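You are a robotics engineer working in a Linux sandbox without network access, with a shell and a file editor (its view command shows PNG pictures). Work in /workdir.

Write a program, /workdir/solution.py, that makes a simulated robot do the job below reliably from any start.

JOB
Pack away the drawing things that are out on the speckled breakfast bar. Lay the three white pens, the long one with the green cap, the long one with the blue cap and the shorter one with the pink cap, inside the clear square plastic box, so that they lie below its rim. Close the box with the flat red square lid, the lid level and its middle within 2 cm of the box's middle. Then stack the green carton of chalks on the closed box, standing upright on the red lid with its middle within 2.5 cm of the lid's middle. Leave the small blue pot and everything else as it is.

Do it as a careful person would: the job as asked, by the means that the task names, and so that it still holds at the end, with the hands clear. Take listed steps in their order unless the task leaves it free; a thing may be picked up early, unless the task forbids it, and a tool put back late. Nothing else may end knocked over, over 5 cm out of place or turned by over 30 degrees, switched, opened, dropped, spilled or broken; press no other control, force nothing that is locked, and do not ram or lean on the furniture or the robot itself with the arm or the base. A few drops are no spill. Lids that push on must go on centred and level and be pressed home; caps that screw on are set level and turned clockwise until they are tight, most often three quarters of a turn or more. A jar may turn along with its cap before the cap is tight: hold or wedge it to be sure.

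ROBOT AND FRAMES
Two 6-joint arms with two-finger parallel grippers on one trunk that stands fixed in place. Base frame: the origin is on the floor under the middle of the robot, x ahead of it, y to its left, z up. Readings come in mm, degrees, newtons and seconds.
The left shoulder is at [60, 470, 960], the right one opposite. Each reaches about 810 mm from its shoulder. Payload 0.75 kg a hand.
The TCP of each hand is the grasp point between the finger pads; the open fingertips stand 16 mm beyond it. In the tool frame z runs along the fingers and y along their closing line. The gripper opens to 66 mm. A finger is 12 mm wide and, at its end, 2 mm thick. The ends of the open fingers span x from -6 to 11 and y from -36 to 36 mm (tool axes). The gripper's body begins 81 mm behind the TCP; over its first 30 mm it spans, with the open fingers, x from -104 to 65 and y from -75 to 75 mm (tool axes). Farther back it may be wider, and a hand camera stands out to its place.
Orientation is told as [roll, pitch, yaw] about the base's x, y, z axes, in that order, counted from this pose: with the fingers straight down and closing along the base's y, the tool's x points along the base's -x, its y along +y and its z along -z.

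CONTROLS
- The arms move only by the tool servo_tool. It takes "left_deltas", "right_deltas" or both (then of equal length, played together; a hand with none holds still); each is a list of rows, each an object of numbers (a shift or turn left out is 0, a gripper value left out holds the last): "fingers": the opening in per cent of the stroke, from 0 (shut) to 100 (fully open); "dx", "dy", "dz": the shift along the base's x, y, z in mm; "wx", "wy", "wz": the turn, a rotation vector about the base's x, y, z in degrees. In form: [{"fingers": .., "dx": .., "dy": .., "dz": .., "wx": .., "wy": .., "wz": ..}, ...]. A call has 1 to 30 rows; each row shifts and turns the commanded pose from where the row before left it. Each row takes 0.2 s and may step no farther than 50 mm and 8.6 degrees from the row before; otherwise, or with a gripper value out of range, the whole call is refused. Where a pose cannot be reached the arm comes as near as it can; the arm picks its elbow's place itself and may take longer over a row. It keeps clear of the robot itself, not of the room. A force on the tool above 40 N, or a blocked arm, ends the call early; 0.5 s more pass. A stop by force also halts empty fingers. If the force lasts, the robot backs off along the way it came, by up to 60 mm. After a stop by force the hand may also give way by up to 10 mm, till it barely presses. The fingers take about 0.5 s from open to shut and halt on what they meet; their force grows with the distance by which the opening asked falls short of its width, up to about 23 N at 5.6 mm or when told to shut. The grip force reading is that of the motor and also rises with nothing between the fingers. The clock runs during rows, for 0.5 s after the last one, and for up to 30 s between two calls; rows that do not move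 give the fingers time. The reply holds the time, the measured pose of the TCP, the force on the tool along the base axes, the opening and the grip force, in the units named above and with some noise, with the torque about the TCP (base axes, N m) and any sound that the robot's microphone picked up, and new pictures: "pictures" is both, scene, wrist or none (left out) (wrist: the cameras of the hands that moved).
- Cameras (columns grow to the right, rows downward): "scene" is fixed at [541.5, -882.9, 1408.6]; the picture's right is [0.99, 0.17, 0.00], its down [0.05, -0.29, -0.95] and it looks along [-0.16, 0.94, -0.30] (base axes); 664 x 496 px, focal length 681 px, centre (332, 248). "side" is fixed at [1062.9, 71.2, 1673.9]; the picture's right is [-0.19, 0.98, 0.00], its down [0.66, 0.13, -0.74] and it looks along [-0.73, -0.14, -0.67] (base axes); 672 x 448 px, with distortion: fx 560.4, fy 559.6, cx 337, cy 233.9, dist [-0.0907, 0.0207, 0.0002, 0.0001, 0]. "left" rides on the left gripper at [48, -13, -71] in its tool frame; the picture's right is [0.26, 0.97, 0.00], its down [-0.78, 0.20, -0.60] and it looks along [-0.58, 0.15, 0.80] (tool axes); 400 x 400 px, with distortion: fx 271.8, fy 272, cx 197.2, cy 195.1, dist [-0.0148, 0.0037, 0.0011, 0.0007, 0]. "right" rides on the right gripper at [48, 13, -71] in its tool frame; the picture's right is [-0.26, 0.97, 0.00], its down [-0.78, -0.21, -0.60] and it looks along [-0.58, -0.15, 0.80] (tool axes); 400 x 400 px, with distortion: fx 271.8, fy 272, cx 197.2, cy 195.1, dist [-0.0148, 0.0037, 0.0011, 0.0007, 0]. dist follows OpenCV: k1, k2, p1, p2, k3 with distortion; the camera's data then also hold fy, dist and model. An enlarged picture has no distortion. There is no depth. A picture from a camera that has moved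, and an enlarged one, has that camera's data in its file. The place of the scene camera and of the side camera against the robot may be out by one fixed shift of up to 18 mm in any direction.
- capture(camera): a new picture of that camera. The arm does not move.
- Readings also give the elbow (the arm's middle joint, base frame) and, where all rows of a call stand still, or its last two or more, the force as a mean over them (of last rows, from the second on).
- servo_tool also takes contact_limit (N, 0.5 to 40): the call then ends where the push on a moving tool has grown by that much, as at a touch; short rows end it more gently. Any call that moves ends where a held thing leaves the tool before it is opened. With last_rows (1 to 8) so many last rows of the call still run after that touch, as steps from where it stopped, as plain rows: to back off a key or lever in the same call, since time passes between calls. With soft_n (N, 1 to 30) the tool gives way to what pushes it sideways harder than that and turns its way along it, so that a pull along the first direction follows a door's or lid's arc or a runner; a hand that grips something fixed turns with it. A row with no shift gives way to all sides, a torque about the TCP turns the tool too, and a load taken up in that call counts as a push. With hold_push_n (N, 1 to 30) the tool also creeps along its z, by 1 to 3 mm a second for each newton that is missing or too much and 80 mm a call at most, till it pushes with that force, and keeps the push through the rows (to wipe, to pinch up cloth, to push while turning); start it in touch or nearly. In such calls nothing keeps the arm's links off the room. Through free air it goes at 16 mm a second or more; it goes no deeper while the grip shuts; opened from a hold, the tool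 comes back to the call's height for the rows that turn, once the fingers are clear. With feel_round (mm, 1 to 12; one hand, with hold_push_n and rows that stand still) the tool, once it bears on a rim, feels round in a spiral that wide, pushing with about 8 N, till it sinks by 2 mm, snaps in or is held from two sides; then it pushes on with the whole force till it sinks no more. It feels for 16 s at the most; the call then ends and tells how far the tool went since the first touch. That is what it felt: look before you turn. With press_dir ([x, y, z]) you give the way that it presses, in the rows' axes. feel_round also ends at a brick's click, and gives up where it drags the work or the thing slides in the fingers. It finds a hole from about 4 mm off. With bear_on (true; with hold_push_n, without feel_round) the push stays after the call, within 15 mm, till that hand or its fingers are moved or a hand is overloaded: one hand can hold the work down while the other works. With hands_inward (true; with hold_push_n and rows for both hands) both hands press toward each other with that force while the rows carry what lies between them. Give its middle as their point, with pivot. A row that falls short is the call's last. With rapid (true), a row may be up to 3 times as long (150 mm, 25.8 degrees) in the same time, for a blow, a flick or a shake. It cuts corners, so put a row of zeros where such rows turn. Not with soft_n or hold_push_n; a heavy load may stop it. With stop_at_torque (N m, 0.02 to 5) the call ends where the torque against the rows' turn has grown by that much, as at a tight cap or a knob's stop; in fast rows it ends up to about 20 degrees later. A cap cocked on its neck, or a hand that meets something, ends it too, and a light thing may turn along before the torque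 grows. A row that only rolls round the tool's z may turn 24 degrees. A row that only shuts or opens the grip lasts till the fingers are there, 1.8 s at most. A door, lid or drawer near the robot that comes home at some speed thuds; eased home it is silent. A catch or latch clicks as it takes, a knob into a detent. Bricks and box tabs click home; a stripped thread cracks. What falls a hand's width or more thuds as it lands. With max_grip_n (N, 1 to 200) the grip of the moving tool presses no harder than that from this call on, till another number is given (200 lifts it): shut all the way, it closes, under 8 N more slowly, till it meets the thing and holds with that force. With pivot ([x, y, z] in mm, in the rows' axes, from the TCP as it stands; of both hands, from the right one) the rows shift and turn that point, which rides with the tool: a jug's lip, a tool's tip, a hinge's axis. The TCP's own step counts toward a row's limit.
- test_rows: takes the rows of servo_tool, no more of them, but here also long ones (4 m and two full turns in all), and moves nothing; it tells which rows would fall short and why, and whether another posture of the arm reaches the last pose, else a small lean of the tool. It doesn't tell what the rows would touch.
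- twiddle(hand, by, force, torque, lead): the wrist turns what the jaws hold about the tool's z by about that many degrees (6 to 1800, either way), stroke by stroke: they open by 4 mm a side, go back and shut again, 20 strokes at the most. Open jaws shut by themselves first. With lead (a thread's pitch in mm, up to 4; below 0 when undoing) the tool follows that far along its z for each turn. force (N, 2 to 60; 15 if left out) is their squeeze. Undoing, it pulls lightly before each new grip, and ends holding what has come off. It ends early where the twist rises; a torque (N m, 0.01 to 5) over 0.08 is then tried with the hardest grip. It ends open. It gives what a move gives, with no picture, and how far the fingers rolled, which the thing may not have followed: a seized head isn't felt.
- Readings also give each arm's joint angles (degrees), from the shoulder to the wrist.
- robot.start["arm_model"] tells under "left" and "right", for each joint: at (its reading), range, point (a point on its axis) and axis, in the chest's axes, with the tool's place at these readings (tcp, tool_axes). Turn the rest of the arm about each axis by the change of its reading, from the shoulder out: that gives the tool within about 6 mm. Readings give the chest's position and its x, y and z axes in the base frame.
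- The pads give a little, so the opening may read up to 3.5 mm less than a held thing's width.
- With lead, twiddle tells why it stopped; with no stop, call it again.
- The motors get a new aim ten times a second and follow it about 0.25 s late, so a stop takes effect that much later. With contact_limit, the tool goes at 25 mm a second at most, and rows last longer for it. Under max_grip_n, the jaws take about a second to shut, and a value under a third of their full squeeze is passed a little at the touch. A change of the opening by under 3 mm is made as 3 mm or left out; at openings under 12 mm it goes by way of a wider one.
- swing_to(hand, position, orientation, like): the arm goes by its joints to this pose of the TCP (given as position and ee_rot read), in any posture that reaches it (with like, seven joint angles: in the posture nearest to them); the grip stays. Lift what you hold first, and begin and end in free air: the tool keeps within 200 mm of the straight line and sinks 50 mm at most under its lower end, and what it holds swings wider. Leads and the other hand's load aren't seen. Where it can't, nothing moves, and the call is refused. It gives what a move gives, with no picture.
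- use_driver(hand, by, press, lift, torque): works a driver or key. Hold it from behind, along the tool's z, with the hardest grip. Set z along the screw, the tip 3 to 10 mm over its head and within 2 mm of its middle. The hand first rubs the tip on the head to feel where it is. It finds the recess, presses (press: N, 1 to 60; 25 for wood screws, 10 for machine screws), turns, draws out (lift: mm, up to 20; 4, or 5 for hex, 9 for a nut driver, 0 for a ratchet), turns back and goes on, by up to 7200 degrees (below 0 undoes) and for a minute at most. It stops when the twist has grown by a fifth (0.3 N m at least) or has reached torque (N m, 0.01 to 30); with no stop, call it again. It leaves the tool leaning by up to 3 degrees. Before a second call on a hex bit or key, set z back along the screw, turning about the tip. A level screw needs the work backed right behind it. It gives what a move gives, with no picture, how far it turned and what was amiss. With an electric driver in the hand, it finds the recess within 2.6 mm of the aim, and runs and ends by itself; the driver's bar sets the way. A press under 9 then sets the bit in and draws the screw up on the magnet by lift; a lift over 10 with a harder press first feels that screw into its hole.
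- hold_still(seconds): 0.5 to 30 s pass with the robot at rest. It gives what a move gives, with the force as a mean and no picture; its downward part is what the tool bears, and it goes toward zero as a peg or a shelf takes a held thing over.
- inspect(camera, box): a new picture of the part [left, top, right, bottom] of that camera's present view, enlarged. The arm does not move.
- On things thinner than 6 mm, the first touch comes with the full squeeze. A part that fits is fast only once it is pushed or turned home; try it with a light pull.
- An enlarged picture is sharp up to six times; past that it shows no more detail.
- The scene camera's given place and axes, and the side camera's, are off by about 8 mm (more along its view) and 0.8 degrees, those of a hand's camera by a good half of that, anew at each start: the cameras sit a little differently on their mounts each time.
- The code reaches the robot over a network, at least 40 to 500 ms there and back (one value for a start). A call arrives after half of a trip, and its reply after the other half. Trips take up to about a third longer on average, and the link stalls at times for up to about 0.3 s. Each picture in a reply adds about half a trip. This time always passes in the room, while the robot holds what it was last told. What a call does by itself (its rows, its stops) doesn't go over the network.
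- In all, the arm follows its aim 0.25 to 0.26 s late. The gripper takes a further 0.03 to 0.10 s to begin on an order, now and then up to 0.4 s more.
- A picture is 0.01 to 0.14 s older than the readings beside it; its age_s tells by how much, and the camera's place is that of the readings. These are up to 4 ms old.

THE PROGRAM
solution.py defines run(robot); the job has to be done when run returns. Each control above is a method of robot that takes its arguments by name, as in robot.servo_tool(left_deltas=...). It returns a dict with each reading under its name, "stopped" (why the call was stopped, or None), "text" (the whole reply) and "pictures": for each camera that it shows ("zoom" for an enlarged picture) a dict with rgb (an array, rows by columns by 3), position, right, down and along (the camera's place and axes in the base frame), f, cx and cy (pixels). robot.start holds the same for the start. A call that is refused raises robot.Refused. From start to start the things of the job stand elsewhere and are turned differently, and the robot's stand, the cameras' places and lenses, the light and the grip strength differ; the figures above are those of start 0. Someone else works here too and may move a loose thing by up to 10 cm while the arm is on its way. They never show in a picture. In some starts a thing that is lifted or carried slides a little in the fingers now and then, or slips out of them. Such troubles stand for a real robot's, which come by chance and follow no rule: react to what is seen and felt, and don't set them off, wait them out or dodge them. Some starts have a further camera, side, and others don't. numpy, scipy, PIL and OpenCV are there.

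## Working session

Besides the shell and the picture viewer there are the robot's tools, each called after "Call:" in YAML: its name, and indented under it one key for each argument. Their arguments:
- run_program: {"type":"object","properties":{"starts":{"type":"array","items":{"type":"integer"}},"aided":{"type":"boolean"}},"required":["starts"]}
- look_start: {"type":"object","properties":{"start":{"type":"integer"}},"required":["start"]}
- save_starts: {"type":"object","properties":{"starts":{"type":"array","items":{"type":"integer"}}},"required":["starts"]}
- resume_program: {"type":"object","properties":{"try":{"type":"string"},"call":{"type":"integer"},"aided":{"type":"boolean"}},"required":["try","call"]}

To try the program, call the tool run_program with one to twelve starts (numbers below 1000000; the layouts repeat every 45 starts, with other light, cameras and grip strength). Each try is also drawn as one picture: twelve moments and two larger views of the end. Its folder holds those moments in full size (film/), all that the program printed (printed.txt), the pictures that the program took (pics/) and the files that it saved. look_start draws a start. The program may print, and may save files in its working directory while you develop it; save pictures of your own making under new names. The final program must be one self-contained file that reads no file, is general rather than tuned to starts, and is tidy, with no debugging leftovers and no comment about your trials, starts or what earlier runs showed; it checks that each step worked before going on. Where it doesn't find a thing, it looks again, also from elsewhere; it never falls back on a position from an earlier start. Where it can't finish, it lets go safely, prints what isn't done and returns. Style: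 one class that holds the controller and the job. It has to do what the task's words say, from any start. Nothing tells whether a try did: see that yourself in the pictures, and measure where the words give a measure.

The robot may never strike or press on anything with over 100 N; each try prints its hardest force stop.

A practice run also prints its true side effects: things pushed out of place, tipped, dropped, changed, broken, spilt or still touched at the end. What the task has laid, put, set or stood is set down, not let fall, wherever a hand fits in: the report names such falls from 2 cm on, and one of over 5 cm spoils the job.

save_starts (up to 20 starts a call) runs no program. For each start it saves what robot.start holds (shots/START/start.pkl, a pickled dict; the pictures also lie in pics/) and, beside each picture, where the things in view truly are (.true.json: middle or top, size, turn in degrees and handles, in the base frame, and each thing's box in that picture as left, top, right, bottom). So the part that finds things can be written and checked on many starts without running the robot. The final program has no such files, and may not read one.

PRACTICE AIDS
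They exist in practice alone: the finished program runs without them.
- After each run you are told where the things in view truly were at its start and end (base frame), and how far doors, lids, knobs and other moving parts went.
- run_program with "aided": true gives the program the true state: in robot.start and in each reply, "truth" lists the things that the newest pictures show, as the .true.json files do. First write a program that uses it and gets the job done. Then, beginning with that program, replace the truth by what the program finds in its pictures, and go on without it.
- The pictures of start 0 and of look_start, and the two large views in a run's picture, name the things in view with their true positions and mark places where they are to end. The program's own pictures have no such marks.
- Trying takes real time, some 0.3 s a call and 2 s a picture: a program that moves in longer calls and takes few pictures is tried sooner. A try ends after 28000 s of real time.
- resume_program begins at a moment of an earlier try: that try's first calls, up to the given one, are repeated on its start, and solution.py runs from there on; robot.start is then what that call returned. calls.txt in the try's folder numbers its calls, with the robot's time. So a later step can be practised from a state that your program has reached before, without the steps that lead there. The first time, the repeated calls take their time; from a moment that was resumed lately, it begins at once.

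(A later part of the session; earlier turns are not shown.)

```bash
cd /workdir; cat src/e_job.py src/f_lid.py
```

```text
    # ------------------------------------------------------------------ planning and gripping

    def merits(self, hand, tools, backs, enough=9.0, **options):
        """How much room the hand has at these poses and on its way there; -inf where it has none.

        The way comes from the poses shifted by backs.
        """
        q = self.joints_for(hand, np.stack([moved(tools, share * backs) for share in (0, 0.4, 1)]))
        leeway = np.minimum(self.leeway(q).min(0), 50 - np.abs(q[0] - q[2]).max(-1))
        room = np.where(leeway > 0, enough, -np.inf)
        for joints, spare in zip(q, (0, 2, 8)):
            open_ = room > 1
            room[open_] = np.minimum(room[open_], self.clearance(hand, joints[open_], alone=True, **options) - spare)
        stretch = np.minimum(q[..., 2].min(0) - 55, 0)
        ease = 0.3 * np.minimum(leeway, 12) - 0.008 * stretch ** 2 - 0.01 * np.abs(q[0, :, 3])
        return np.where(room > 1, room + ease, -np.inf)

    def choose(self, name, grips, backs, bonus, gap, then, skip=(), **options):
        """The best grip on a thing after which it can also be put where it belongs, or None."""
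        ranked = []
        for hand in HANDS:
            merits = bonus + self.merits(hand, grips, backs, gap=gap, skip=[name, *skip], **options)
            ranked += [(merits[k], hand, k) for k in np.argsort(-merits)[:400] if np.isfinite(merits[k])]
        best, tried = None, {hand: [] for hand in HANDS}
        for merit, hand, k in sorted(ranked, reverse=True):
            if best and merit < best.merit:
                break
            enough = len(tried[hand]) >= (10 if best else 30)
            if enough or any(np.abs(offset(t, grips[k])).max() < 9 for t in tried[hand]):
                continue
            tried[hand].append(grips[k])
            load = Record(name=name, pose=np.linalg.inv(grips[k]) @ self.things[name])
            merit += min(0.0, then(hand, load, self.joints_for(hand, grips[k])).merit - 8)
            if merit > (best.merit if best else -np.inf):
                best = Record(merit=merit, hand=hand, load=load, back=backs[k], gap=gap)
        return best

    def best_pose(self, hand, tools, backs, bonus, near, **options):
        """The best of these poses, those near the given joint readings preferred."""
        way = np.linalg.norm((self.joints_for(hand, tools) - near) * JOINT_COST, axis=1)
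        merits = bonus - 0.03 * way + self.merits(hand, tools, backs, **options)
        k = merits.argmax()
        return Record(merit=merits[k], index=k, tool=tools[k], back=np.broadcast_to(backs, (len(tools), 3))[k])

    def carried_straight(self, hand, near, tools):
        """For each pose, whether the tool gets there in a straight line from these joint readings."""
        start = self.tool_at(hand, near)
        move = offset(start, tools) * np.linspace(0, 1, 12)[:, None, None]
        q = self.joints_for(hand, moved(start, move[..., :3], move[..., 3:]))
        return (self.leeway(q).min(0) > -2) & (np.abs(np.diff(q, axis=0)).max((0, 2)) < 40)

    def step_to(self, hand, tool, within, step=8.0):
        """Move the tool a short way straight to a pose, and trim it there."""
        self.slide(hand, tool, step)
        if self.settle(hand, tool, within, 3) > within + 5:
            raise Trouble(f"the {hand} hand did not get to its place")

    def take(self, plan, widths, force=200.0):
        """Go to a thing, close in on it step by step while seeing that it stays, and shut the fingers."""
        hand, name = plan.hand, plan.load.name
        to_grip = np.linalg.inv(plan.load.pose)
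        self.rest(OTHER[hand])
        self.withdraw(hand)
        hover = self.joints_for(hand, moved(self.things[name] @ to_grip, plan.back))
        ends = [hover, self.joints(hand)]
        self.set_gap(hand, next((gap for gap in (STROKE, 45) if self.clearance(hand, ends, gap).min() > 12), plan.gap))
        if name not in PENS and self.stop_by(hand, moved(self.things[name] @ to_grip, plan.back + 85 * UP)):
            self.review(self.snap(hand))
        self.travel(hand, hover)
        eye = self.verify(name, hand)
        self.set_gap(hand, plan.gap)
        self.way_out[hand] = self.tool(hand)
        for share, within in ((0.65, 4.0), (0.3, 1.6), (0.0, 1.6)):
            self.step_to(hand, moved(self.things[name] @ to_grip, share * plan.back), within)
            if share or eye != hand:
                self.review(self.snap(eye), name)
        self.set_gap(hand, 0, force)
        if not widths[0] < self.gap(hand) < widths[1]:
            self.lost.add(name)
            self.set_gap(hand, max(plan.gap, self.gap(hand) + 8))
            raise Trouble(f"the fingers did not get hold of {called(name)}")
        self.held[hand] = Record(name=name, pose=plan.load.pose, widths=widths, origin=self.things[name], plan=plan)
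        return hand

    def holder(self, name):
        return next((hand for hand, load in self.held.items() if load and load.name == name), None)

    def check_hold(self):
        """Raises Trouble if the fingers have shut on where their load was."""
        for hand, load in self.held.items():
            if load and self.gap(hand) < load.widths[0]:
                self.let_go(hand, self.gap(hand))
                if load.name not in PENS:
                    self.way_out[hand] = self.tool(hand) @ pose(-45 * UP)
                raise Trouble(f"{called(load.name)} has left the fingers")

    def watch(self, hand, view, doubt=2.5):
        """Learn from a view how the load sits in this hand; says whether the view showed it well enough.

        The load may have swung about the pads. Raises Trouble if it has slid so far that a new plan is due.
        """
        self.check_hold()
        load, tool, pads = self.held[hand], self.tool(hand), np.array([FINGER_MIDDLE, 0, TIP - 7])
        freedom = block_diag(tool[:3, :3], tool[:3, :3]) @ IN_GRIP
        fits = []
        for swings, reach in (([0], 9.0), ([0], 20.0), (np.arange(-60, 61, 10), 9.0)):
            if not any(f.met > 0.75 for f in fits):
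                starts = tool @ pose(pads, about(1, swings)) @ pose(-pads) @ load.pose
                fits += [f for f in (self.fit(load.name, [view], t, freedom, reach) for t in starts) if f.good]
        found = max(fits, key=lambda f: f.met * f.filling, default=None)
        if not found or found.doubt > doubt:
            return False
        ends = corners(HALVES[load.name])
        slid = np.linalg.norm(carry(found.pose, ends) - carry(tool @ load.pose, ends), axis=1).max()
        load.pose = np.linalg.inv(tool) @ found.pose
        if slid > 13:
            raise Trouble(f"{called(load.name)} has slid in the fingers")
        return True

    def oversee(self, hand, onto, looks):
        """Let the other hand look at this one's load and at where it goes; says whether it saw both."""
        name = self.held[hand].name
        for attempt in range(looks):
            points = np.vstack([carry(t, corners(half)) for t, half in map(self.thing_blocks().get, (name, onto))])
            view = self.look(points, self.thing_blocks([name, onto, "box", *PENS]), rises=(30, 40, 55))
            if self.watch(hand, view, 2.5 + 0.5 * attempt) and self.review(view, onto):
                return True
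        return False

    def lower(self, hand, onto, goal, heights):
        """Carry a load to the tool pose that goal gives and down by steps, watched by the other hand."""
        name = self.held[hand].name
        self.rest(OTHER[hand])
        self.travel(hand, self.joints_for(hand, moved(goal(), 32 * UP)))
        self.way_out[hand] = moved(self.tool(hand), 40 * UP)
        if not self.oversee(hand, onto, 4):
            self.lost.add(onto)
            raise Trouble(f"the {name} and the {onto} are not both to be seen")
        for height in heights:
            self.step_to(hand, moved(goal(), height * UP), 1.2 if height == heights[-1] else 3.0)
            view = self.snap(OTHER[hand])
            if not self.watch(hand, view, 5.0):
                raise Trouble(f"the {name} is no longer seen in the fingers")
            self.review(view)

    def let_go(self, hand, gap):
        """Open the fingers; the load counts as lost until it has been seen again."""
        load, self.held[hand] = self.held[hand], None
        self.things[load.name] = self.tool(hand) @ load.pose
        self.lost.add(load.name)
        self.set_gap(hand, gap)

    def put_back(self, hand):
        """Set a load down where it was taken."""
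        load = self.held[hand]
        tool = load.origin @ np.linalg.inv(load.pose)
        self.rest(OTHER[hand])
        self.travel(hand, self.joints_for(hand, moved(tool, 30 * UP)))
        self.snap(hand)
        self.slide(hand, tool, 7)
        self.way_out[hand] = moved(tool, load.plan.back)
        self.let_go(hand, load.plan.gap)
        self.withdraw(hand)

    def room_at(self, name, t):
        """How far a thing would be from the other things if it stood at this pose."""
        body = carry(t, grid(*[np.linspace(-0.97, 0.97, 9)] * 3) * HALVES[name])
        others = self.thing_blocks([name, *self.packed]).values()
        return min(self.block_distance(body, *block).min() for block in others)

    def plan_push(self, spot, direction, distance, depth, **options):
        """How best to push an upright face, the fingertips reaching down past a spot on its upper edge."""
        lean, roll, flip = grid(np.arange(-20, 61, 10), np.arange(-45, 46, 15), [0, 180]).T
        facing = about(2, np.degrees(np.arctan2(direction[1], direction[0])))
        axes = facing @ about(0, roll) @ about(1, -lean) @ about(2, flip) @ TOOL_DOWN
        plans = []
        for gap, chosen in ((56.0, roll == 0), (0.0, np.ones(len(roll), bool))):
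            tips = np.vstack([self.finger_points(gap, side, np.linspace(0, 0.5, 30)) for side in (-1, 1)])
            tips = carry(pose(rotation=axes[chosen]), tips)
            drop = tips[..., 2].min(1)
            lead = np.where(tips[..., 2] < drop[:, None] + depth, tips @ direction, -np.inf).max(1)
            across = np.cross(UP, direction)
            aside = (axes[chosen] @ [FINGER_MIDDLE, 0, TIP - 3]) @ across
            starts = pose(spot - np.outer(lead + 9, direction) - np.outer(drop + depth, UP) - np.outer(aside, across),
                          axes[chosen])
            run = (distance + 9) * direction
            bonus = 5.0 * (gap > 0) - 0.04 * np.abs(lean[chosen] - 15) - 0.04 * np.abs(roll[chosen])
            for hand in HANDS:
                ends = self.leeway(self.joints_for(hand, moved(starts, run))) > 0
                plan = self.best_pose(hand, starts, 50 * UP, np.where(ends, bonus, -np.inf), self.joints(hand),
                                      gap=gap, **options)
                plans.append(Record(merit=plan.merit, hand=hand, gap=gap, start=plan.tool, run=run, depth=depth))
        return max(plans, key=lambda plan: plan.merit)

    def push(self, plan, name):
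        """Come down behind a thing, seeing that it is still there, push it along and lift off."""
        if not np.isfinite(plan.merit):
            raise Trouble(f"no hand can push the {name}")
        hand, start, run, direction = plan.hand, plan.start, plan.run, unit(plan.run)
        self.rest(OTHER[hand])
        self.withdraw(hand)
        self.set_gap(hand, 56)
        self.travel(hand, self.joints_for(hand, moved(start, 50 * UP)))
        self.review(self.snap(hand), name)
        self.set_gap(hand, plan.gap)
        self.way_out[hand] = self.tool(hand)
        self.step_to(hand, moved(start, (plan.depth + 6) * UP), 2.0, 12)
        self.review(self.snap(hand), name)
        self.step_to(hand, start, 1.5)
        self.lost.add(name)
        for share in (0.5, 0.85, 1.0):
            self.way_out[hand] = moved(start, share * run - 25 * direction + 55 * UP)
            self.slide(hand, moved(start, share * run), 5)
        self.settle(hand, moved(start, run), 1.5, 2)
        self.slide(hand, moved(start, run - 8 * direction + 6 * UP), 8)
        self.withdraw(hand)

    # ------------------------------------------------------------------ the pens

    def plan_pen(self, name):
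        """The best way to take a pen across its barrel, the fingertips just clear of what it lies on."""
        t, (reach, radius, _) = self.things[name], HALVES[name]
        along, pitch, roll, flip = grid(np.linspace(-0.6, 0.6, 7) * reach, np.arange(-45, 46, 7.5),
                                        np.arange(-24, 25, 6), [0, 180]).T
        axes = about(2, yaw_of(t)) @ about(0, roll) @ about(1, pitch) @ about(2, flip) @ TOOL_DOWN
        lowest = (corners([5, radius + 2, 0]) @ axes[:, 2, :, None])[..., 0].min(1)
        grip = [FINGER_MIDDLE, 0, TIP] + np.outer((radius - 0.8 + lowest) / axes[:, 2, 2], UP)
        grips = pose(t[:3, 3] + np.outer(along, t[:3, 0]) - (axes @ grip[..., None])[..., 0], axes)
        bonus = -0.04 * np.abs(pitch) - 0.006 * roll ** 2 - 0.002 * along ** 2
        backs, skip = -60 * unit(axes[:, :, 2] - 0.4 * UP), ["box"] * self.on_rim(name)
        plans = [self.choose(name, grips, backs, bonus + extra, gap, self.pen_place, skip, low=True)
                 for gap, extra in ((27.0, 1.5), (21.0, 0.0))]
        return max(filter(None, plans), key=lambda plan: plan.merit, default=None)

    def pen_place(self, hand, load, near):
        """The best pose in which to let go of a pen in the box, its lower end just over the floor."""
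        box, (reach, radius, _) = self.things["box"], HALVES[load.name]
        yaws = np.arange(45, 360, 90 if reach > BOX / 2 - 20 else 45)
        yaw, lane, along, pitch, roll = grid(yaws, np.arange(-36, 37, 12), [-14, 0, 14],
                                             np.array([-15, -8, 0, 8, 15]) * 57.3 / reach, [-20, -10, 0, 10, 20]).T
        level = box[:3, :3] @ about(2, yaw)
        rise = BOX_WALL + 4 + radius + reach * np.abs(np.sin(np.radians(pitch))) - BOX_HEIGHT / 2
        pens = pose(box[:3, 3], level) @ pose(np.c_[along, lane, rise], about(1, pitch) @ about(0, roll))
        ends = carry(pens, np.array([[-reach, 0, 0], [reach, 0, 0]]))
        spare = self.box_distance(ends, True).min(1) - radius
        fits = spare > 3
        bonus = (0.3 * np.minimum(spare - 10, 0) - 0.15 * np.abs(pitch) - 0.04 * np.abs(roll)
                 + 0.08 * np.abs(lane) * (not self.packed))
        tools = pens[fits] @ np.linalg.inv(load.pose)
        line = carry(pens, np.outer(np.linspace(-reach, reach, 9), [1, 0, 0]))
        for other in self.packed:
            between = self.block_distance(line, self.things[other], HALVES[other]).min(1) - radius
            bonus += 0.6 * np.minimum(between - 7, 0)
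        hopeful = np.argsort(-bonus[fits] + 99 * (self.leeway(self.joints_for(hand, tools)) < 0))[:350]
        return self.best_pose(hand, tools[hopeful], 115 * UP, bonus[fits][hopeful], near,
                              gap=22.0, low=True, inside=True, load=load, skip=self.packed)

    def make_room(self, name, merit):
        """Slide the box a little away from a pen that lies too close to it; says whether it did."""
        box, options = self.things["box"], []
        for side, distance in grid([0, 90, 180, 270], [22, 40]):
            direction = heading(yaw_of(box) + side)
            goal = moved(box, distance * direction)
            if (np.linalg.norm(self.box_pushed + distance * direction) < 44 and goal[0, 3] > self.edge + 62
                    and direction @ unit(box[:3, 3] - self.things[name][:3, 3]) > 0.3
                    and self.room_at("box", goal) > 11):
                self.know("box", goal)
                plan = self.plan_pen(name)
                self.know("box", box)
                rim = box[:3, 3] + (BOX / 2 - BOX_WALL) * direction + BOX_HEIGHT / 2 * UP
                push = self.plan_push(rim, direction, distance, 16, inside=True)
                if plan and plan.merit > merit + 2 and np.isfinite(push.merit):
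                    options.append((plan.merit - 0.03 * distance, distance * direction, push))
        if options:
            _, shift, push = max(options, key=lambda option: option[0])
            self.push(push, "box")
            self.box_pushed += shift
            self.know("box", moved(box, shift))
            self.search("box")
        return bool(options)

    def pack_pen(self, name):
        """Take a pen, lay it on the floor of the box and see that it is there."""
        if not self.holder(name):
            plan = self.plan_pen(name)
            if (not plan or plan.merit < 3) and self.make_room(name, plan.merit if plan else -np.inf):
                plan = self.plan_pen(name)
            if not plan:
                raise Trouble(f"no hand can get at the {name} pen")
            self.withdraw(self.take(plan, (7, 18)))
            self.stop_by(plan.hand, moved(self.tool(plan.hand), 65 * UP))
        hand = self.holder(name)
        self.check_hold()
        place = self.pen_place(hand, self.held[hand], self.joints(hand))
        if not np.isfinite(place.merit):
            self.put_back(hand)
            raise Trouble(f"the {name} pen cannot be brought into the box as it is held")
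        self.rest(OTHER[hand])
        self.travel(hand, self.joints_for(hand, moved(place.tool, place.back)))
        self.check_hold()
        eye = OTHER[hand] if self.oversee(hand, "box", 2) else self.verify("box", hand)
        self.way_out[hand] = self.tool(hand)
        self.step_to(hand, moved(place.tool, 72 * UP), 3.0, 12)
        self.review(self.snap(eye))
        self.step_to(hand, moved(place.tool, 20 * UP), 3.5, 12)
        self.slide(hand, place.tool, 7)
        self.check_hold()
        self.let_go(hand, 22)
        self.withdraw(hand)
        self.set_gap(hand, STROKE)
        if self.cap_in_box(name, self.snap(hand)):
            self.note_packed(name)

    def note_packed(self, name):
        self.know(name, levelled(self.things[name], BAR + BOX_WALL + HALVES[name][2]))
        self.packed.add(name)

    # ------------------------------------------------------------------ the lid

    def seat(self):
        """The lid's pose on the closed box, in the quarter turn that is nearest to how it lies."""
        box = self.things["box"]
        quarter = 90 * np.round((yaw_of(self.things["lid"]) - yaw_of(box)) / 90)
        return box @ pose((BOX_HEIGHT / 2 + PLATE - HALVES["lid"][2]) * UP, about(2, quarter))

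    @staticmethod
    def seated(lid):
        """Whether a lid lies level at the height that it has only with its plug in the box."""
        top = lid[2, 3] + HALVES["lid"][2] - BAR
        return abs(top - BOX_HEIGHT - PLATE) < 1.9 and lid[2, 2] > np.cos(np.radians(1.2))

    def closed(self):
        if not {"lid", "box"} <= set(self.things) or self.holder("lid"):
            return False
        return self.apart("lid", "box") < 16 and self.seated(self.things["lid"])

    @staticmethod
    def pitched(tool, tilt):
        """A hand with one finger over the other, turned about its tips to point down by this angle."""
        angle = (tilt + np.degrees(np.arcsin(tool[..., 2, 2]))) * np.sign(tool[..., 2, 1])
        return tool @ pose(TIP * UP, about(0, angle)) @ pose(-TIP * UP)

    def plan_lid(self):
        """The best way to pinch the lid's edge, the fingers pointing at its middle."""
        lid = self.things["lid"]
        azimuth, tilt, flip = grid((np.arange(0, 360, 90)[:, None] + np.arange(-30, 31, 10)).ravel(),
                                   [3, 7, 11, 16, 22], [-90, 90]).T
        toward, axes = heading(azimuth), about(2, azimuth) @ about(1, 90 + tilt) @ about(2, flip)
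        reach = (LID / 2 - LID_BITE) / np.cos(np.radians(wrap(azimuth, 90)))
        grips = lid @ pose(0.5 * UP - reach[:, None] * toward - axes @ [FINGER_MIDDLE, 0, TIP], axes)
        bonus = -0.25 * np.abs(tilt - 4) - 0.006 * wrap(azimuth, 90) ** 2
        return self.choose("lid", grips, -55 * toward @ lid[:3, :3].T, bonus, 32.0, self.lid_place, enough=12.0,
                           skip=["pot"] * bool(self.apart("lid", "pot") < 3))

    def lid_left_short(self, load, quarter, tilt):
        """The hand's pose with the lid lying on the box, so far short that a finger fits under it."""
        tool = np.linalg.inv(load.pose)
        side = 90 * np.round(np.degrees(np.arctan2(tool[1, 2], tool[0, 2])) / 90)
        bite = LID / 2 + (carry(tool, self.finger_points(0, 1, [0])) @ heading(side)).max()
        short = max(bite - (LID - BOX) / 2 + 5, 14.0)
        lid = pose([-short, 0, BOX_HEIGHT / 2 + 4.3], about(1, LID_SLOPE) @ about(2, -side))
        return self.pitched(self.things["box"] @ pose(rotation=about(2, quarter)) @ lid @ tool, tilt)

    def lid_place(self, hand, load, near):
        """The best side and slope from which to lay the held lid on the box's rim."""
        quarter, tilt = grid([0, 90, 180, 270], [2, 5, 9, 13, 17]).T
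        tools = self.lid_left_short(load, quarter, tilt)
        options = dict(gap=30.0, skip=["box", *PENS], load=load, enough=12.0)
        backs = -40 * unit(tools[:, :3, 2] * [1, 1, 0])
        bonus = np.minimum(self.merits(hand, tools, 55 * UP, **options) - 9, 0) - 0.3 * tilt + 4
        bonus -= 9 * ~self.carried_straight(hand, near, tools)
        place = self.best_pose(hand, tools, backs, bonus, near, **options)
        place.way = quarter[place.index], tilt[place.index]
        return place

    def slide_lid_forward(self):
        """Slide a lid that lies on the bar toward the front edge, where a finger gets under it; says whether it did."""
        lid, plans = self.things["lid"], []
        for side in heading(np.arange(0, 360, 90)) @ lid[:3, :3].T:
            direction, spot = unit(side * [1, 1, 0]), lid[:3, 3] - LID / 2 * side + HALVES["lid"][2] * UP
            distance = min((lid[0, 3] - self.edge - 38) / max(-direction[0], 0.01), 90)
            room = min(self.room_at("lid", moved(lid, share * distance * direction)) for share in (0.5, 1))
            if direction[0] < -0.4 and distance > 8 and room > min(self.room_at("lid", lid), 0) - 3:
                plans.append(self.plan_push(spot, direction, distance, 9, skip=["lid"], low=True))
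                plans[-1].merit -= 5 * direction[0]
        plan = max(plans, key=lambda plan: plan.merit, default=None)
        if not plan or not np.isfinite(plan.merit):
            return False
        self.push(plan, "lid")
        self.things["lid"] = moved(lid, plan.run - 9 * unit(plan.run))
        return True

    def lay_lid(self):
        """Carry the lid to the box and leave it lying on the rim, a little short of its seat."""
        if not self.holder("lid"):
            if self.apart("lid", "box") > BOX:
                self.search("box")
            plan, fallen = self.plan_lid(), self.things["lid"][2, 3] < BAR + POT_HEIGHT - 5
            if fallen and (not plan or plan.merit < 0) and self.slide_lid_forward():
                return
            if not plan:
                raise Trouble("no hand can get at the lid")
            hand = self.take(plan, (5, 17))
            self.held[hand].pose = np.linalg.inv(self.pitched(np.linalg.inv(plan.load.pose), -1.0))
            self.way_out[hand] = None
            self.slide(hand, moved(self.pitched(self.tool(hand), 1.0), 30 * UP), 8)
            self.watch(hand, self.snap(OTHER[hand]))
        hand = self.holder("lid")
        self.check_hold()
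        load = self.held[hand]
        place = self.lid_place(hand, load, self.joints(hand))
        if not np.isfinite(place.merit):
            self.put_back(hand)
            raise Trouble("the lid cannot be brought onto the box as it is held")

        def touching():
            """The pose in which the far end of the lid, as it is held, comes down on the rim."""
            tool = self.lid_left_short(load, *place.way)
            lowest = carry(tool @ load.pose, corners([LID / 2 - 6, LID / 2 - 6, 0]) - UP)[:, 2].min()
            return moved(tool, max(BAR + BOX_HEIGHT - lowest, 0) * UP)

        self.lower(hand, "box", touching, (18, 7))
        lying = self.lid_left_short(load, *place.way)
        self.slide(hand, touching(), 5)
        self.check_hold()
        self.way_out[hand] = moved(lying, -40 * unit(lying[:3, 2] * [1, 1, 0]))
        self.let_go(hand, 30)
        self.things["lid"] = self.pitched(lying, LID_SLOPE - 1) @ load.pose
        self.slide(hand, lying, 5)
        self.settle(hand, lying, 2.0, 1)
        self.withdraw(hand)
        self.search("lid", [self.snap(OTHER[hand])])

    def close_box(self):
        """Bring the lid one step nearer to its seat: carry it over, or push it home along the rim."""
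        seat, lid = self.seat(), self.things["lid"]
        miss = offset(lid, seat)
        shift = miss[:3] @ seat[:3, :3]
        sunk = carry(lid, corners([LID / 2 - 3, LID / 2 - 3, 0]) - UP)[:, 2].min() < BAR + BOX_HEIGHT - 4
        if self.holder("lid") or np.abs(shift).max() > 45 or (sunk and self.plan_lid()):
            return self.lay_lid()
        axis = np.abs(shift[:2]).argmax()
        direction = np.sign(shift[axis]) * seat[:3, axis]
        distance = abs(shift[axis]) + 0.5 * abs(miss[5]) + 0.5
        spot = np.r_[lid[:2, 3] - (LID / 2 + 0.5 * abs(miss[5])) * direction[:2], BAR + BOX_HEIGHT + 13]
        self.push(self.plan_push(spot, direction, distance, 12, skip=["lid"]), "lid")
        self.things["lid"] = moved(seat, -shift[1 - axis] * seat[:3, 1 - axis])
        self.search("lid")
        if not self.closed():
            self.search("box")
```

```bash
cd /workdir; cat src/g_carton.py src/z_tail.py; cat dev.py
```

```text
    # ------------------------------------------------------------------ the carton

    def carton_seat(self):
        return self.things["lid"][:3, 3] + (HALVES["lid"][2] + HALVES["carton"][2]) * UP

    def stacked(self):
        carton = self.things["carton"]
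        miss = np.abs(carton[:3, 3] - self.carton_seat())
        return not self.holder("carton") and np.hypot(*miss[:2]) < 15 and miss[2] < 8 and carton[2, 2] > 0.99

    def plan_carton(self):
        """The best way to take the carton by its broad faces, over its middle."""
        lean, skew, flip, depth, aside = grid(np.arange(-90, 91, 7.5), [-12, -6, 0, 6, 12], [0, 180],
                                              [24, 45], [0, 12, 24]).T
        axes = about(1, lean) @ about(0, skew) @ about(2, flip) @ TOOL_DOWN
        pads = np.c_[aside * np.sign(lean), np.zeros(len(lean)), HALVES["carton"][2] - depth]
        grips = self.things["carton"] @ pose(pads - axes @ [FINGER_MIDDLE, 0, 5], axes)
        bonus = -0.02 * np.abs(lean) - 0.6 * np.abs(skew) - 0.05 * depth - 0.25 * aside
        backs = -75 * unit(grips[:, :3, 2] - 0.3 * UP)
        return self.choose("carton", grips, backs, bonus, 62.0, self.carton_place, enough=15.0)

    def carton_on_lid(self, load, yaw):
        return pose(self.carton_seat(), about(2, yaw)) @ np.linalg.inv(load.pose)

    def carton_place(self, hand, load, near):
        """The best turn in which to stand the held carton on the lid."""
        yaws = np.arange(0, 360, 10)
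        tools = self.carton_on_lid(load, yaws)
        options = dict(gap=62.0, skip=["box", "lid", *PENS], load=load, enough=15.0)
        backs = -65 * unit(tools[:, :3, 2] * [1, 1, 0.5] - 0.25 * UP)
        bonus = np.minimum(self.merits(hand, tools, 35 * UP, **options) - 9, 0)
        bonus -= 9 * ~self.carried_straight(hand, near, tools)
        place = self.best_pose(hand, tools, backs, bonus, near, **options)
        place.yaw = yaws[place.index]
        return place

    def stack_carton(self):
        """Take the carton gently, stand it on the middle of the lid and see where it stands."""
        if not self.holder("carton"):
            plan = self.plan_carton()
            if not plan:
                raise Trouble("no hand can get at the carton")
            hand = self.take(plan, (30, 48), CARTON_GRIP)
            self.way_out[hand] = None
            self.slide(hand, moved(self.tool(hand), 15 * UP), 8)
        hand = self.holder("carton")
        self.check_hold()
        load = self.held[hand]
        place = self.carton_place(hand, load, self.joints(hand))
        if not np.isfinite(place.merit):
            self.put_back(hand)
            raise Trouble("the carton cannot be brought onto the lid as it is held")
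        self.lower(hand, "lid", lambda: self.carton_on_lid(load, place.yaw), (10,))
        self.slide(hand, moved(self.carton_on_lid(load, place.yaw), -1.5 * UP), 4)
        self.check_hold()
        self.way_out[hand] = moved(self.tool(hand), place.back)
        self.let_go(hand, STROKE)
        self.withdraw(hand)
        self.things["carton"] = pose(self.carton_seat(), about(2, place.yaw))
        self.search("carton", [self.snap(OTHER[hand])])

    # ------------------------------------------------------------------ the job

    def open_steps(self):
        """The things that are not yet where they belong, in the order of the job."""
        if "pot" not in self.things:
            return [*PENS, "lid", "carton"]
        pens = sorted((name for name in PENS if name not in self.packed), key=lambda name: not self.holder(name))
        on_top = not self.holder("carton") and self.things["carton"][2, 3] > BAR + BOX_HEIGHT + CARTON[2] / 2 - 10
        return pens + ["lid"] * (not on_top and not self.closed()) + ["carton"] * (not self.stacked())

    def work(self):
        """Do the next step that is open; says whether the job is done."""
        for hand in HANDS:
            self.withdraw(hand)
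        if "pot" not in self.things:
            self.survey()
        self.search_lost(["lid", "carton", "box", *self.open_steps()[:1]])
        name = next(iter(self.open_steps()), None)
        for hand, load in self.held.items():
            if load and load.name != name:
                self.put_back(hand)
        if name in self.lost:
            return False
        if name in PENS:
            self.pack_pen(name)
        elif name == "lid":
            self.close_box()
        elif name == "carton":
            self.stack_carton()
        self.alarms.clear()
        return name is None

    def finish(self):
        """Set down what is held and take the hands clear."""
        for hand in sorted(HANDS, key=lambda hand: not self.held[hand]):
            for _ in range(3):
                try:
                    if self.held[hand]:
                        self.put_back(hand)
                    self.rest(hand)
                    break
                except SETBACKS as trouble:
                    print(f"Trouble: {trouble}.")

    def run(self):
        """Work until the job is done or the same trouble keeps coming, then clear off and report."""
        troubles = Counter()
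        for _ in range(ROUNDS):
            try:
                if self.work():
                    break
                troubles.clear()
            except SETBACKS as trouble:
                print(f"Trouble: {trouble}.")
                troubles[str(trouble)] += 1
                if troubles[str(trouble)] == RETRIES:
                    break
        self.finish()
        words = {"lid": "the box is not closed", "carton": "the carton does not stand on the lid"}
        left = [words.get(name, f"{called(name)} is not in the box") for name in self.open_steps()]
        if left:
            print(f"Not done: {'; '.join(left)}.")
        else:
            print("The pens are in the box, the lid is on and the carton stands on it.")


def run(robot):
    Packer(robot).run()

import pickle, time, traceback
TN={'lid':'food box lid','carton':'chalks box','box':'food box','green':'green felt pen','blue':'blue felt pen','pink':'pink marker pen'}
class Dev(Packer):
    def __init__(s, robot):
        np.set_printoptions(precision=1,suppress=True,linewidth=220)
        super().__init__(robot); s.log=[('start',{},robot.start)]; s.f=open('dev.txt','w'); s.views=[]; s.t0=time.time(); s.depth=0
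    def note(s,*a):
        print('[%d t%.0f w%.0f]'%(len(s.log)-1,s.reading['time'],time.time()-s.t0),' '*s.depth,*a,file=s.f,flush=True)
    def call(s, control, **a):
        r=super().call(control,**a); s.log.append((control,a,r))
        ex=[l for l in r['text'].split('\n') if ' hand ' in l]
        if ex or r.get('stopped'): s.note('!!',ex,r.get('stopped'))
        return r
    def snap(s,hand):
        for _,o,_ in s.views[:-6]: o.__dict__.pop('colours',None)
        v=super().snap(hand); s.views.append((len(s.log)-1,v,dict(s.things)))
        s.note('snap',hand,'#%d'%(len(s.views)-1),v.placed,s.drift[hand][1] if v.placed else '', 'q',np.round(v.q).astype(int)); return v
    def settle(s,hand,tool,*a,**k):
        n=len(s.log); m0=offset(s.tool(hand),tool); r=super().settle(hand,tool,*a,**k); s.note('settle',hand,m0,'->',offset(s.tool(hand),tool),len(s.log)-n); return r
    def know(s,name,t):
        old=s.things.get(name); super().know(name,t); t=s.things[name]
        s.note('know',name,t[:3,3],'yaw %.1f'%yaw_of(t),'tilt %.1f'%np.degrees(np.arccos(min(1,t[2,2]))),'' if old is None else offset(old,t))
    def watch0(s,hand,view,*a):
        load=s.held[hand]; old=load.pose
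        try: return Packer.watch(s,hand,view,*a)
        finally: s.note('in hand',load.name,offset(old,load.pose))
    def set_gap(s,hand,gap,*a,**k):
        n=len(s.log); super().set_gap(hand,gap,*a,**k)
        if len(s.log)>n: s.note('gap',hand,gap,'->',s.gap(hand),s.reading[hand+'_grasp_force'])
    def dump(s):
        for _,v,_ in s.views: v.__dict__.pop('colours',None)
        st={k:v for k,v in s.__dict__.items() if k not in ('robot','f','log','views') and not callable(v)}
        pickle.dump(s.log,open('log.pkl','wb')); pickle.dump((st,s.views),open('state.pkl','wb'))
def traced(name):
    def f(s,*a,**k):
        s.note('>',name,*[x for x in a if isinstance(x,(str,int,float))]); s.depth+=1
        try: r=(Dev.watch0 if name=='watch' else getattr(Packer,name))(s,*a,**k)
        except Trouble as e: s.depth-=1; s.note('<',name,'TROUBLE',e); raise
        s.depth-=1
        if hasattr(r,'merit'): s.note('<',name,'merit %.1f'%r.merit,getattr(r,'hand',''))
        elif isinstance(r,(set,bool,np.bool_)): s.note('<',name,r)
        return r
    return f
for n in 'survey search review verify measure take push plan_pen make_room pack_pen cap_in_box plan_lid close_box lay_lid lower oversee watch stack_carton plan_carton put_back finish'.split():
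    if hasattr(Packer,n): setattr(Dev,n,traced(n))
def run(robot):
    d=Dev(robot)
    try: job(d)
    except Exception: d.note(traceback.format_exc()); print(traceback.format_exc()[-600:])
    finally: d.dump()
```

Call:
run_program:
  starts: [2,7,9,10,6,12]
  aided: true

```text
start 2: the program ran to its end; ended at 463 s after 215 calls; force stops 0; side effects: none; picture: runs/019_start2/film.png
truly, at the start (base frame, mm): green felt pen middle [312.0, -180.0, 916.0], turned 90.0 degrees; food box middle [333.0, -30.0, 945.0], turned -178.0 degrees; blue felt pen middle [312.0, 70.0, 916.0], turned 90.0 degrees; pink marker pen middle [500.0, -98.0, 917.0], turned 0.0 degrees; food box lid middle [400.0, -300.0, 966.0], turned 0.0 degrees; chalks box middle [690.0, -179.0, 1000.0], turned 0.0 degrees; snack pot middle [400.0, -300.0, 935.0], turned 0.0 degrees; bunch of chrysanthemums middle [690.0, -431.0, 1142.0], turned 0.0 degrees
truly, at the end (base frame, mm): green felt pen middle [332.0, -29.0, 920.0], turned 136.0 degrees; food box middle [334.0, -29.0, 945.0], turned -178.0 degrees; blue felt pen middle [326.0, -40.0, 933.0], turned 46.0 degrees; pink marker pen middle [317.0, 2.0, 929.0], turned 46.0 degrees; food box lid middle [333.0, -29.0, 981.0], turned 1.0 degrees; chalks box middle [333.0, -27.0, 1078.0], turned -11.0 degrees; snack pot middle [400.0, -300.0, 935.0], turned 0.0 degrees
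truly, parts that move: near bar stool seat turns from -180 (shut) to 180 (open) degrees: -0 at the start, -0 to -0 on the way, -0 at the end
Trouble: the green pen has slid in the fingers.
Trouble: the pink pen has slid in the fingers.
The pens are in the box, the lid is on and the carton stands on it.

start 7: the program ran to its end; ended at 514 s after 239 calls; force stops 0; side effects: none; picture: runs/019_start7/film.png
truly, at the start (base frame, mm): green felt pen middle [362.0, 70.0, 916.0], turned 90.0 degrees; food box middle [431.0, 180.0, 945.0], turned -167.0 degrees; blue felt pen middle [362.0, 320.0, 916.0], turned 90.0 degrees; pink marker pen middle [550.0, 152.0, 917.0], turned 0.0 degrees; food box lid middle [450.0, -50.0, 966.0], turned 0.0 degrees; chalks box middle [643.0, 191.0, 1000.0], turned 0.0 degrees; dumpling press lever middle [430.0, -539.0, 1023.0], turned to 105.0 degrees (shut 0.0, open 105.0); dumpling press middle [430.0, -642.0, 935.0], turned 0.0 degrees; lettuce heart middle [564.0, -474.0, 942.0], turned 0.0 degrees; lettuce heart middle [571.0, -416.0, 940.0], turned 3.0 degrees; salad board middle [565.0, -440.0, 915.0], turned 0.0 degrees; snack pot middle [450.0, -50.0, 935.0], turned 0.0 degrees; filled dumpling wrapper middle [600.0, -605.0, 931.0], turned 0.0 degrees; blue-sprig dumpling plate middle [600.0, -640.0, 919.0], turned 86.0 degrees; filled dumpling wrapper middle [600.0, -675.0, 931.0], turned 0.0 degrees
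truly, at the end (base frame, mm): green felt pen middle [378.0, 179.0, 920.0], turned 147.0 degrees; food box middle [388.0, 173.0, 945.0], turned -167.0 degrees; blue felt pen middle [398.0, 164.0, 920.0], turned 149.0 degrees; pink marker pen middle [444.0, 186.0, 929.0], turned 22.0 degrees; food box lid middle [391.0, 172.0, 981.0], turned 13.0 degrees; chalks box middle [390.0, 169.0, 1078.0], turned 28.0 degrees; dumpling press lever middle [430.0, -539.0, 1023.0], turned to 105.0 degrees (shut 0.0, open 105.0); dumpling press middle [430.0, -642.0, 935.0], turned 0.0 degrees; lettuce heart middle [564.0, -474.0, 942.0], turned 0.0 degrees; lettuce heart middle [571.0, -416.0, 940.0], turned 3.0 degrees; salad board middle [565.0, -440.0, 915.0], turned 0.0 degrees
truly, parts that move: dumpling press lever turns from 0 (shut) to 105 (open) degrees: 105 at the start, 105 to 105 on the way, 105 at the end; near bar stool seat turns from -180 (shut) to 180 (open) degrees: -0 at the start, -0 to -0 on the way, -0 at the end
Trouble: the blue pen has slid in the fingers.
Trouble: not seen where expected: the box.
Trouble: the lid has slid in the fingers.
The pens are in the box, the lid is on and the carton stands on it.

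start 9: the program ran to its end; ended at 398 s after 163 calls; force stops 0; side effects: box lid is still touched; picture: runs/019_start9/film.png
truly, at the start (base frame, mm): green felt pen middle [312.0, -180.0, 916.0], turned 90.0 degrees; food box middle [356.0, -54.0, 945.0], turned -36.0 degrees; blue felt pen middle [312.0, 70.0, 916.0], turned 90.0 degrees; pink marker pen middle [500.0, -98.0, 917.0], turned 0.0 degrees; food box lid middle [400.0, -300.0, 966.0], turned 0.0 degrees; chalks box middle [679.0, -126.0, 1000.0], turned 0.0 degrees; snack pot middle [400.0, -300.0, 935.0], turned 0.0 degrees
truly, at the end (base frame, mm): green felt pen middle [352.0, -49.0, 920.0], turned 99.0 degrees; food box middle [356.0, -54.0, 945.0], turned -36.0 degrees; blue felt pen middle [355.0, -51.0, 934.0], turned -169.0 degrees; pink marker pen middle [362.0, -79.0, 941.0], turned 101.0 degrees; food box lid middle [203.0, -173.0, 873.0], turned 90.0 degrees; chalks box middle [679.0, -126.0, 1000.0], turned 0.0 degrees; snack pot middle [400.0, -300.0, 935.0], turned 0.0 degrees
truly, parts that move: dumpling press lever turns from 0 (shut) to 105 (open) degrees: 105 at the start, 105 to 105 on the way, 105 at the end; near bar stool seat turns from -180 (shut) to 180 (open) degrees: -0 at the start, -0 to -0 on the way, -0 at the end
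Trouble: the lid has left the fingers.
Trouble: no hand can get at the lid.
Trouble: no hand can get at the lid.
Trouble: no hand can get at the lid.
Trouble: no hand can get at the lid.
Not done: the box is not closed; the carton does not stand on the lid.

start 10: the program ran to its end; ended at 468 s after 235 calls; force stops 0; side effects: none; picture: runs/019_start10/film.png
truly, at the start (base frame, mm): green felt pen middle [312.0, -180.0, 916.0], turned 90.0 degrees; food box middle [343.0, -53.0, 945.0], turned 122.0 degrees; blue felt pen middle [312.0, 70.0, 916.0], turned 90.0 degrees; pink marker pen middle [500.0, -98.0, 917.0], turned 0.0 degrees; food box lid middle [400.0, -300.0, 966.0], turned 0.0 degrees; chalks box middle [583.0, -58.0, 1000.0], turned 0.0 degrees; snack pot middle [400.0, -300.0, 935.0], turned 0.0 degrees; bunch of chrysanthemums middle [690.0, -431.0, 1142.0], turned 0.0 degrees
truly, at the end (base frame, mm): green felt pen middle [344.0, -58.0, 920.0], turned -98.0 degrees; food box middle [343.0, -53.0, 945.0], turned 122.0 degrees; blue felt pen middle [344.0, -46.0, 933.0], turned 171.0 degrees; pink marker pen middle [340.0, -77.0, 946.0], turned 81.0 degrees; food box lid middle [343.0, -54.0, 981.0], turned 32.0 degrees; chalks box middle [344.0, -50.0, 1078.0], turned -11.0 degrees; snack pot middle [400.0, -300.0, 935.0], turned 0.0 degrees
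truly, parts that move: near bar stool seat turns from -180 (shut) to 180 (open) degrees: -0 at the start, -0 to -0 on the way, -0 at the end
Trouble: not seen where expected: the carton.
Trouble: not seen where expected: the carton.
Trouble: the pink pen has slid in the fingers.
Trouble: the carton has slid in the fingers.
The pens are in the box, the lid is on and the carton stands on it.

start 6: the program ran to its end; ended at 438 s after 208 calls; force stops 0; side effects: none; picture: runs/019_start6/film.png
truly, at the start (base frame, mm): green felt pen middle [312.0, -180.0, 916.0], turned 90.0 degrees; food box middle [361.0, -37.0, 945.0], turned 81.0 degrees; blue felt pen middle [312.0, 70.0, 916.0], turned 90.0 degrees; pink marker pen middle [500.0, -98.0, 917.0], turned 0.0 degrees; food box lid middle [400.0, -300.0, 966.0], turned 0.0 degrees; chalks box middle [667.0, -99.0, 1000.0], turned 0.0 degrees; snack pot middle [400.0, -300.0, 935.0], turned 0.0 degrees
truly, at the end (base frame, mm): green felt pen middle [363.0, -35.0, 920.0], turned 125.0 degrees; food box middle [361.0, -37.0, 945.0], turned 81.0 degrees; blue felt pen middle [375.0, -32.0, 933.0], turned -150.0 degrees; pink marker pen middle [367.0, -92.0, 929.0], turned 95.0 degrees; food box lid middle [364.0, -38.0, 981.0], turned -9.0 degrees; chalks box middle [364.0, -36.0, 1078.0], turned -10.0 degrees; snack pot middle [400.0, -300.0, 935.0], turned 0.0 degrees; dumpling press lever middle [380.0, -789.0, 1023.0], turned to 105.0 degrees (shut 0.0, open 105.0)
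truly, parts that move: dumpling press lever turns from 0 (shut) to 105 (open) degrees: 105 at the start, 105 to 105 on the way, 105 at the end; near bar stool seat turns from -180 (shut) to 180 (open) degrees: -0 at the start, -0 to -0 on the way, -0 at the end
Trouble: not seen where expected: the box.
The pens are in the box, the lid is on and the carton stands on it.

start 12: the program ran to its end; ended at 287 s after 122 calls; force stops 0; side effects: none; picture: runs/019_start12/film.png
truly, at the start (base frame, mm): green felt pen middle [362.0, -230.0, 916.0], turned 90.0 degrees; food box middle [451.0, -113.0, 945.0], turned -90.0 degrees; blue felt pen middle [362.0, 20.0, 916.0], turned 90.0 degrees; pink marker pen middle [550.0, -148.0, 917.0], turned 0.0 degrees; food box lid middle [450.0, -350.0, 966.0], turned 0.0 degrees; chalks box middle [521.0, -239.0, 1000.0], turned 0.0 degrees; snack pot middle [450.0, -350.0, 935.0], turned 0.0 degrees
truly, at the end (base frame, mm): green felt pen middle [409.0, -112.0, 920.0], turned 50.0 degrees; food box middle [410.0, -115.0, 945.0], turned -90.0 degrees; blue felt pen middle [408.0, -116.0, 933.0], turned 139.0 degrees; pink marker pen middle [627.0, -141.0, 917.0], turned -6.0 degrees; food box lid middle [450.0, -350.0, 966.0], turned 0.0 degrees; chalks box middle [521.0, -239.0, 1000.0], turned 0.0 degrees; snack pot middle [450.0, -350.0, 935.0], turned 0.0 degrees
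truly, parts that move: near bar stool seat turns from -180 (shut) to 180 (open) degrees: -0 at the start, -0 to -0 on the way, -0 at the end
Trouble: not seen where expected: the pink pen.
Trouble: no hand can get at the pink pen.
Trouble: no hand can get at the pink pen.
Trouble: no hand can get at the pink pen.
Trouble: no hand can get at the pink pen.
Not done: the pink pen is not in the box; the box is not closed; the carton does not stand on the lid.
```

```bash
cd /workdir; ls runs | tail -6; grep -n -v "snap\|settle" runs/019_start12/dev.txt | tail -70
```

```text
019_start10
019_start12
019_start2
019_start6
019_start7
019_start9
112:[92 t216 w451]   > cap_in_box blue
113:[92 t216 w451]   < cap_in_box True
114:[92 t216 w451]   know blue [ 457.1 -103.3  919.5] yaw 47.2 tilt 0.0 [  0.    0.  -21.5   9.1  -8.8   0. ]
115:[92 t216 w451]  > pack_pen pink
116:[92 t216 w451]   > plan_pen pink
117:[92 t216 w451]   > make_room pink -inf
118:[92 t216 w451]    know box [455.3 -82.6 945. ] yaw 1.4 tilt 0.0 [-0.5 22.   0.   0.   0.   0. ]
119:[92 t216 w451]    > plan_pen pink
120:[92 t216 w452]    know box [ 455.8 -104.6  945. ] yaw 1.4 tilt 0.0 [  0.5 -22.    0.    0.    0.    0. ]
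121:[92 t216 w452]    know box [454.9 -64.6 945. ] yaw 1.4 tilt 0.0 [-1. 40.  0.  0.  0.  0.]
122:[92 t216 w452]    > plan_pen pink
123:[92 t216 w452]    know box [ 455.8 -104.6  945. ] yaw 1.4 tilt 0.0 [  1. -40.   0.   0.   0.   0.]
124:[92 t216 w452]    know box [ 433.9 -105.1  945. ] yaw 1.4 tilt 0.0 [-22.   -0.5   0.    0.    0.    0. ]
125:[92 t216 w452]    > plan_pen pink
126:[92 t216 w452]    know box [ 455.8 -104.6  945. ] yaw 1.4 tilt 0.0 [22.   0.5  0.   0.   0.   0. ]
127:[92 t216 w452]    know box [ 415.9 -105.5  945. ] yaw 1.4 tilt 0.0 [-40.  -1.   0.   0.   0.   0.]
128:[92 t216 w452]    > plan_pen pink
129:[92 t216 w452]    < plan_pen merit 1.7 right
130:[92 t216 w452]    know box [ 455.8 -104.6  945. ] yaw 1.4 tilt 0.0 [40.  1.  0.  0.  0.  0.]
131:[92 t216 w453]    > push box
132:[93 t220 w459]     gap right 56 -> 56.0 0.1
134:[95 t223 w465]     > review box
135:[95 t223 w465]     < review True
138:[97 t225 w469]     > review box
139:[97 t225 w469]     < review True
142:[105 t239 w499]    know box [ 415.9 -105.5  945. ] yaw 1.4 tilt 0.0 [-40.  -1.   0.   0.   0.   0.]
143:[105 t239 w499]    > search box
144:[107 t248 w514]     gap right 66.0 -> 66.1 0.0
146:[108 t248 w515]     know box [ 414.  -107.2  945. ] yaw 1.8 tilt 0.0 [-1.9 -1.7  0.   0.  -0.   0.4]
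148:[110 t253 w527]     know box [ 414.4 -107.2  945. ] yaw 1.5 tilt 0.0 [ 0.4  0.  -0.  -0.   0.  -0.3]
149:[110 t253 w527]   < make_room True
150:[110 t253 w527]   > plan_pen pink
151:[110 t253 w527]   < plan_pen merit 3.2 right
152:[110 t253 w527]   > take
153:[111 t256 w532]    gap right 45 -> 45.1 0.0
154:[113 t264 w549]    > verify pink right
156:[114 t264 w550]     > review pink
157:[114 t264 w550]     < review TROUBLE not seen where expected: the pink pen
158:[114 t264 w550]    < verify TROUBLE not seen where expected: the pink pen
159:[114 t264 w550]   < take TROUBLE not seen where expected: the pink pen
160:[114 t264 w550]  < pack_pen TROUBLE not seen where expected: the pink pen
161:[114 t264 w550]  > search pink
162:[116 t271 w566]   gap right 66.0 -> 66.1 0.1
165:[119 t274 w575]   > cap_in_box pink
166:[119 t274 w575]   < cap_in_box False
167:[119 t274 w575]   > cap_in_box pink
168:[119 t274 w575]   < cap_in_box False
169:[119 t274 w576]   know pink [ 635.2 -129.2  917. ] yaw 84.7 tilt 0.0 [79.3  7.8  0.  -0.   0.  -5.8]
171:[121 t279 w587]   know pink [ 634.6 -129.4  917. ] yaw 84.8 tilt 0.0 [-0.6 -0.2  0.   0.  -0.   0.1]
172:[121 t279 w587]  > pack_pen pink
173:[121 t279 w587]   > plan_pen pink
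174:[121 t279 w588]   > make_room pink -inf
175:[121 t279 w588]   < make_room False
176:[121 t279 w588]  < pack_pen TROUBLE no hand can get at the pink pen
177:[121 t279 w588]  > pack_pen pink
178:[121 t279 w588]   > plan_pen pink
179:[121 t279 w588]   > make_room pink -inf
180:[121 t279 w588]   < make_room False
181:[121 t279 w588]  < pack_pen TROUBLE no hand can get at the pink pen
182:[121 t279 w588]  > pack_pen pink
183:[121 t279 w588]   > plan_pen pink
184:[121 t279 w588]   > make_room pink -inf
185:[121 t279 w588]   < make_room False
186:[121 t279 w588]  < pack_pen TROUBLE no hand can get at the pink pen
187:[121 t279 w588]  > pack_pen pink
188:[121 t279 w588]   > plan_pen pink
189:[121 t279 w588]   > make_room pink -inf
190:[121 t279 w588]   < make_room False
191:[121 t279 w588]  < pack_pen TROUBLE no hand can get at the pink pen
192:[121 t279 w588]  > finish
```

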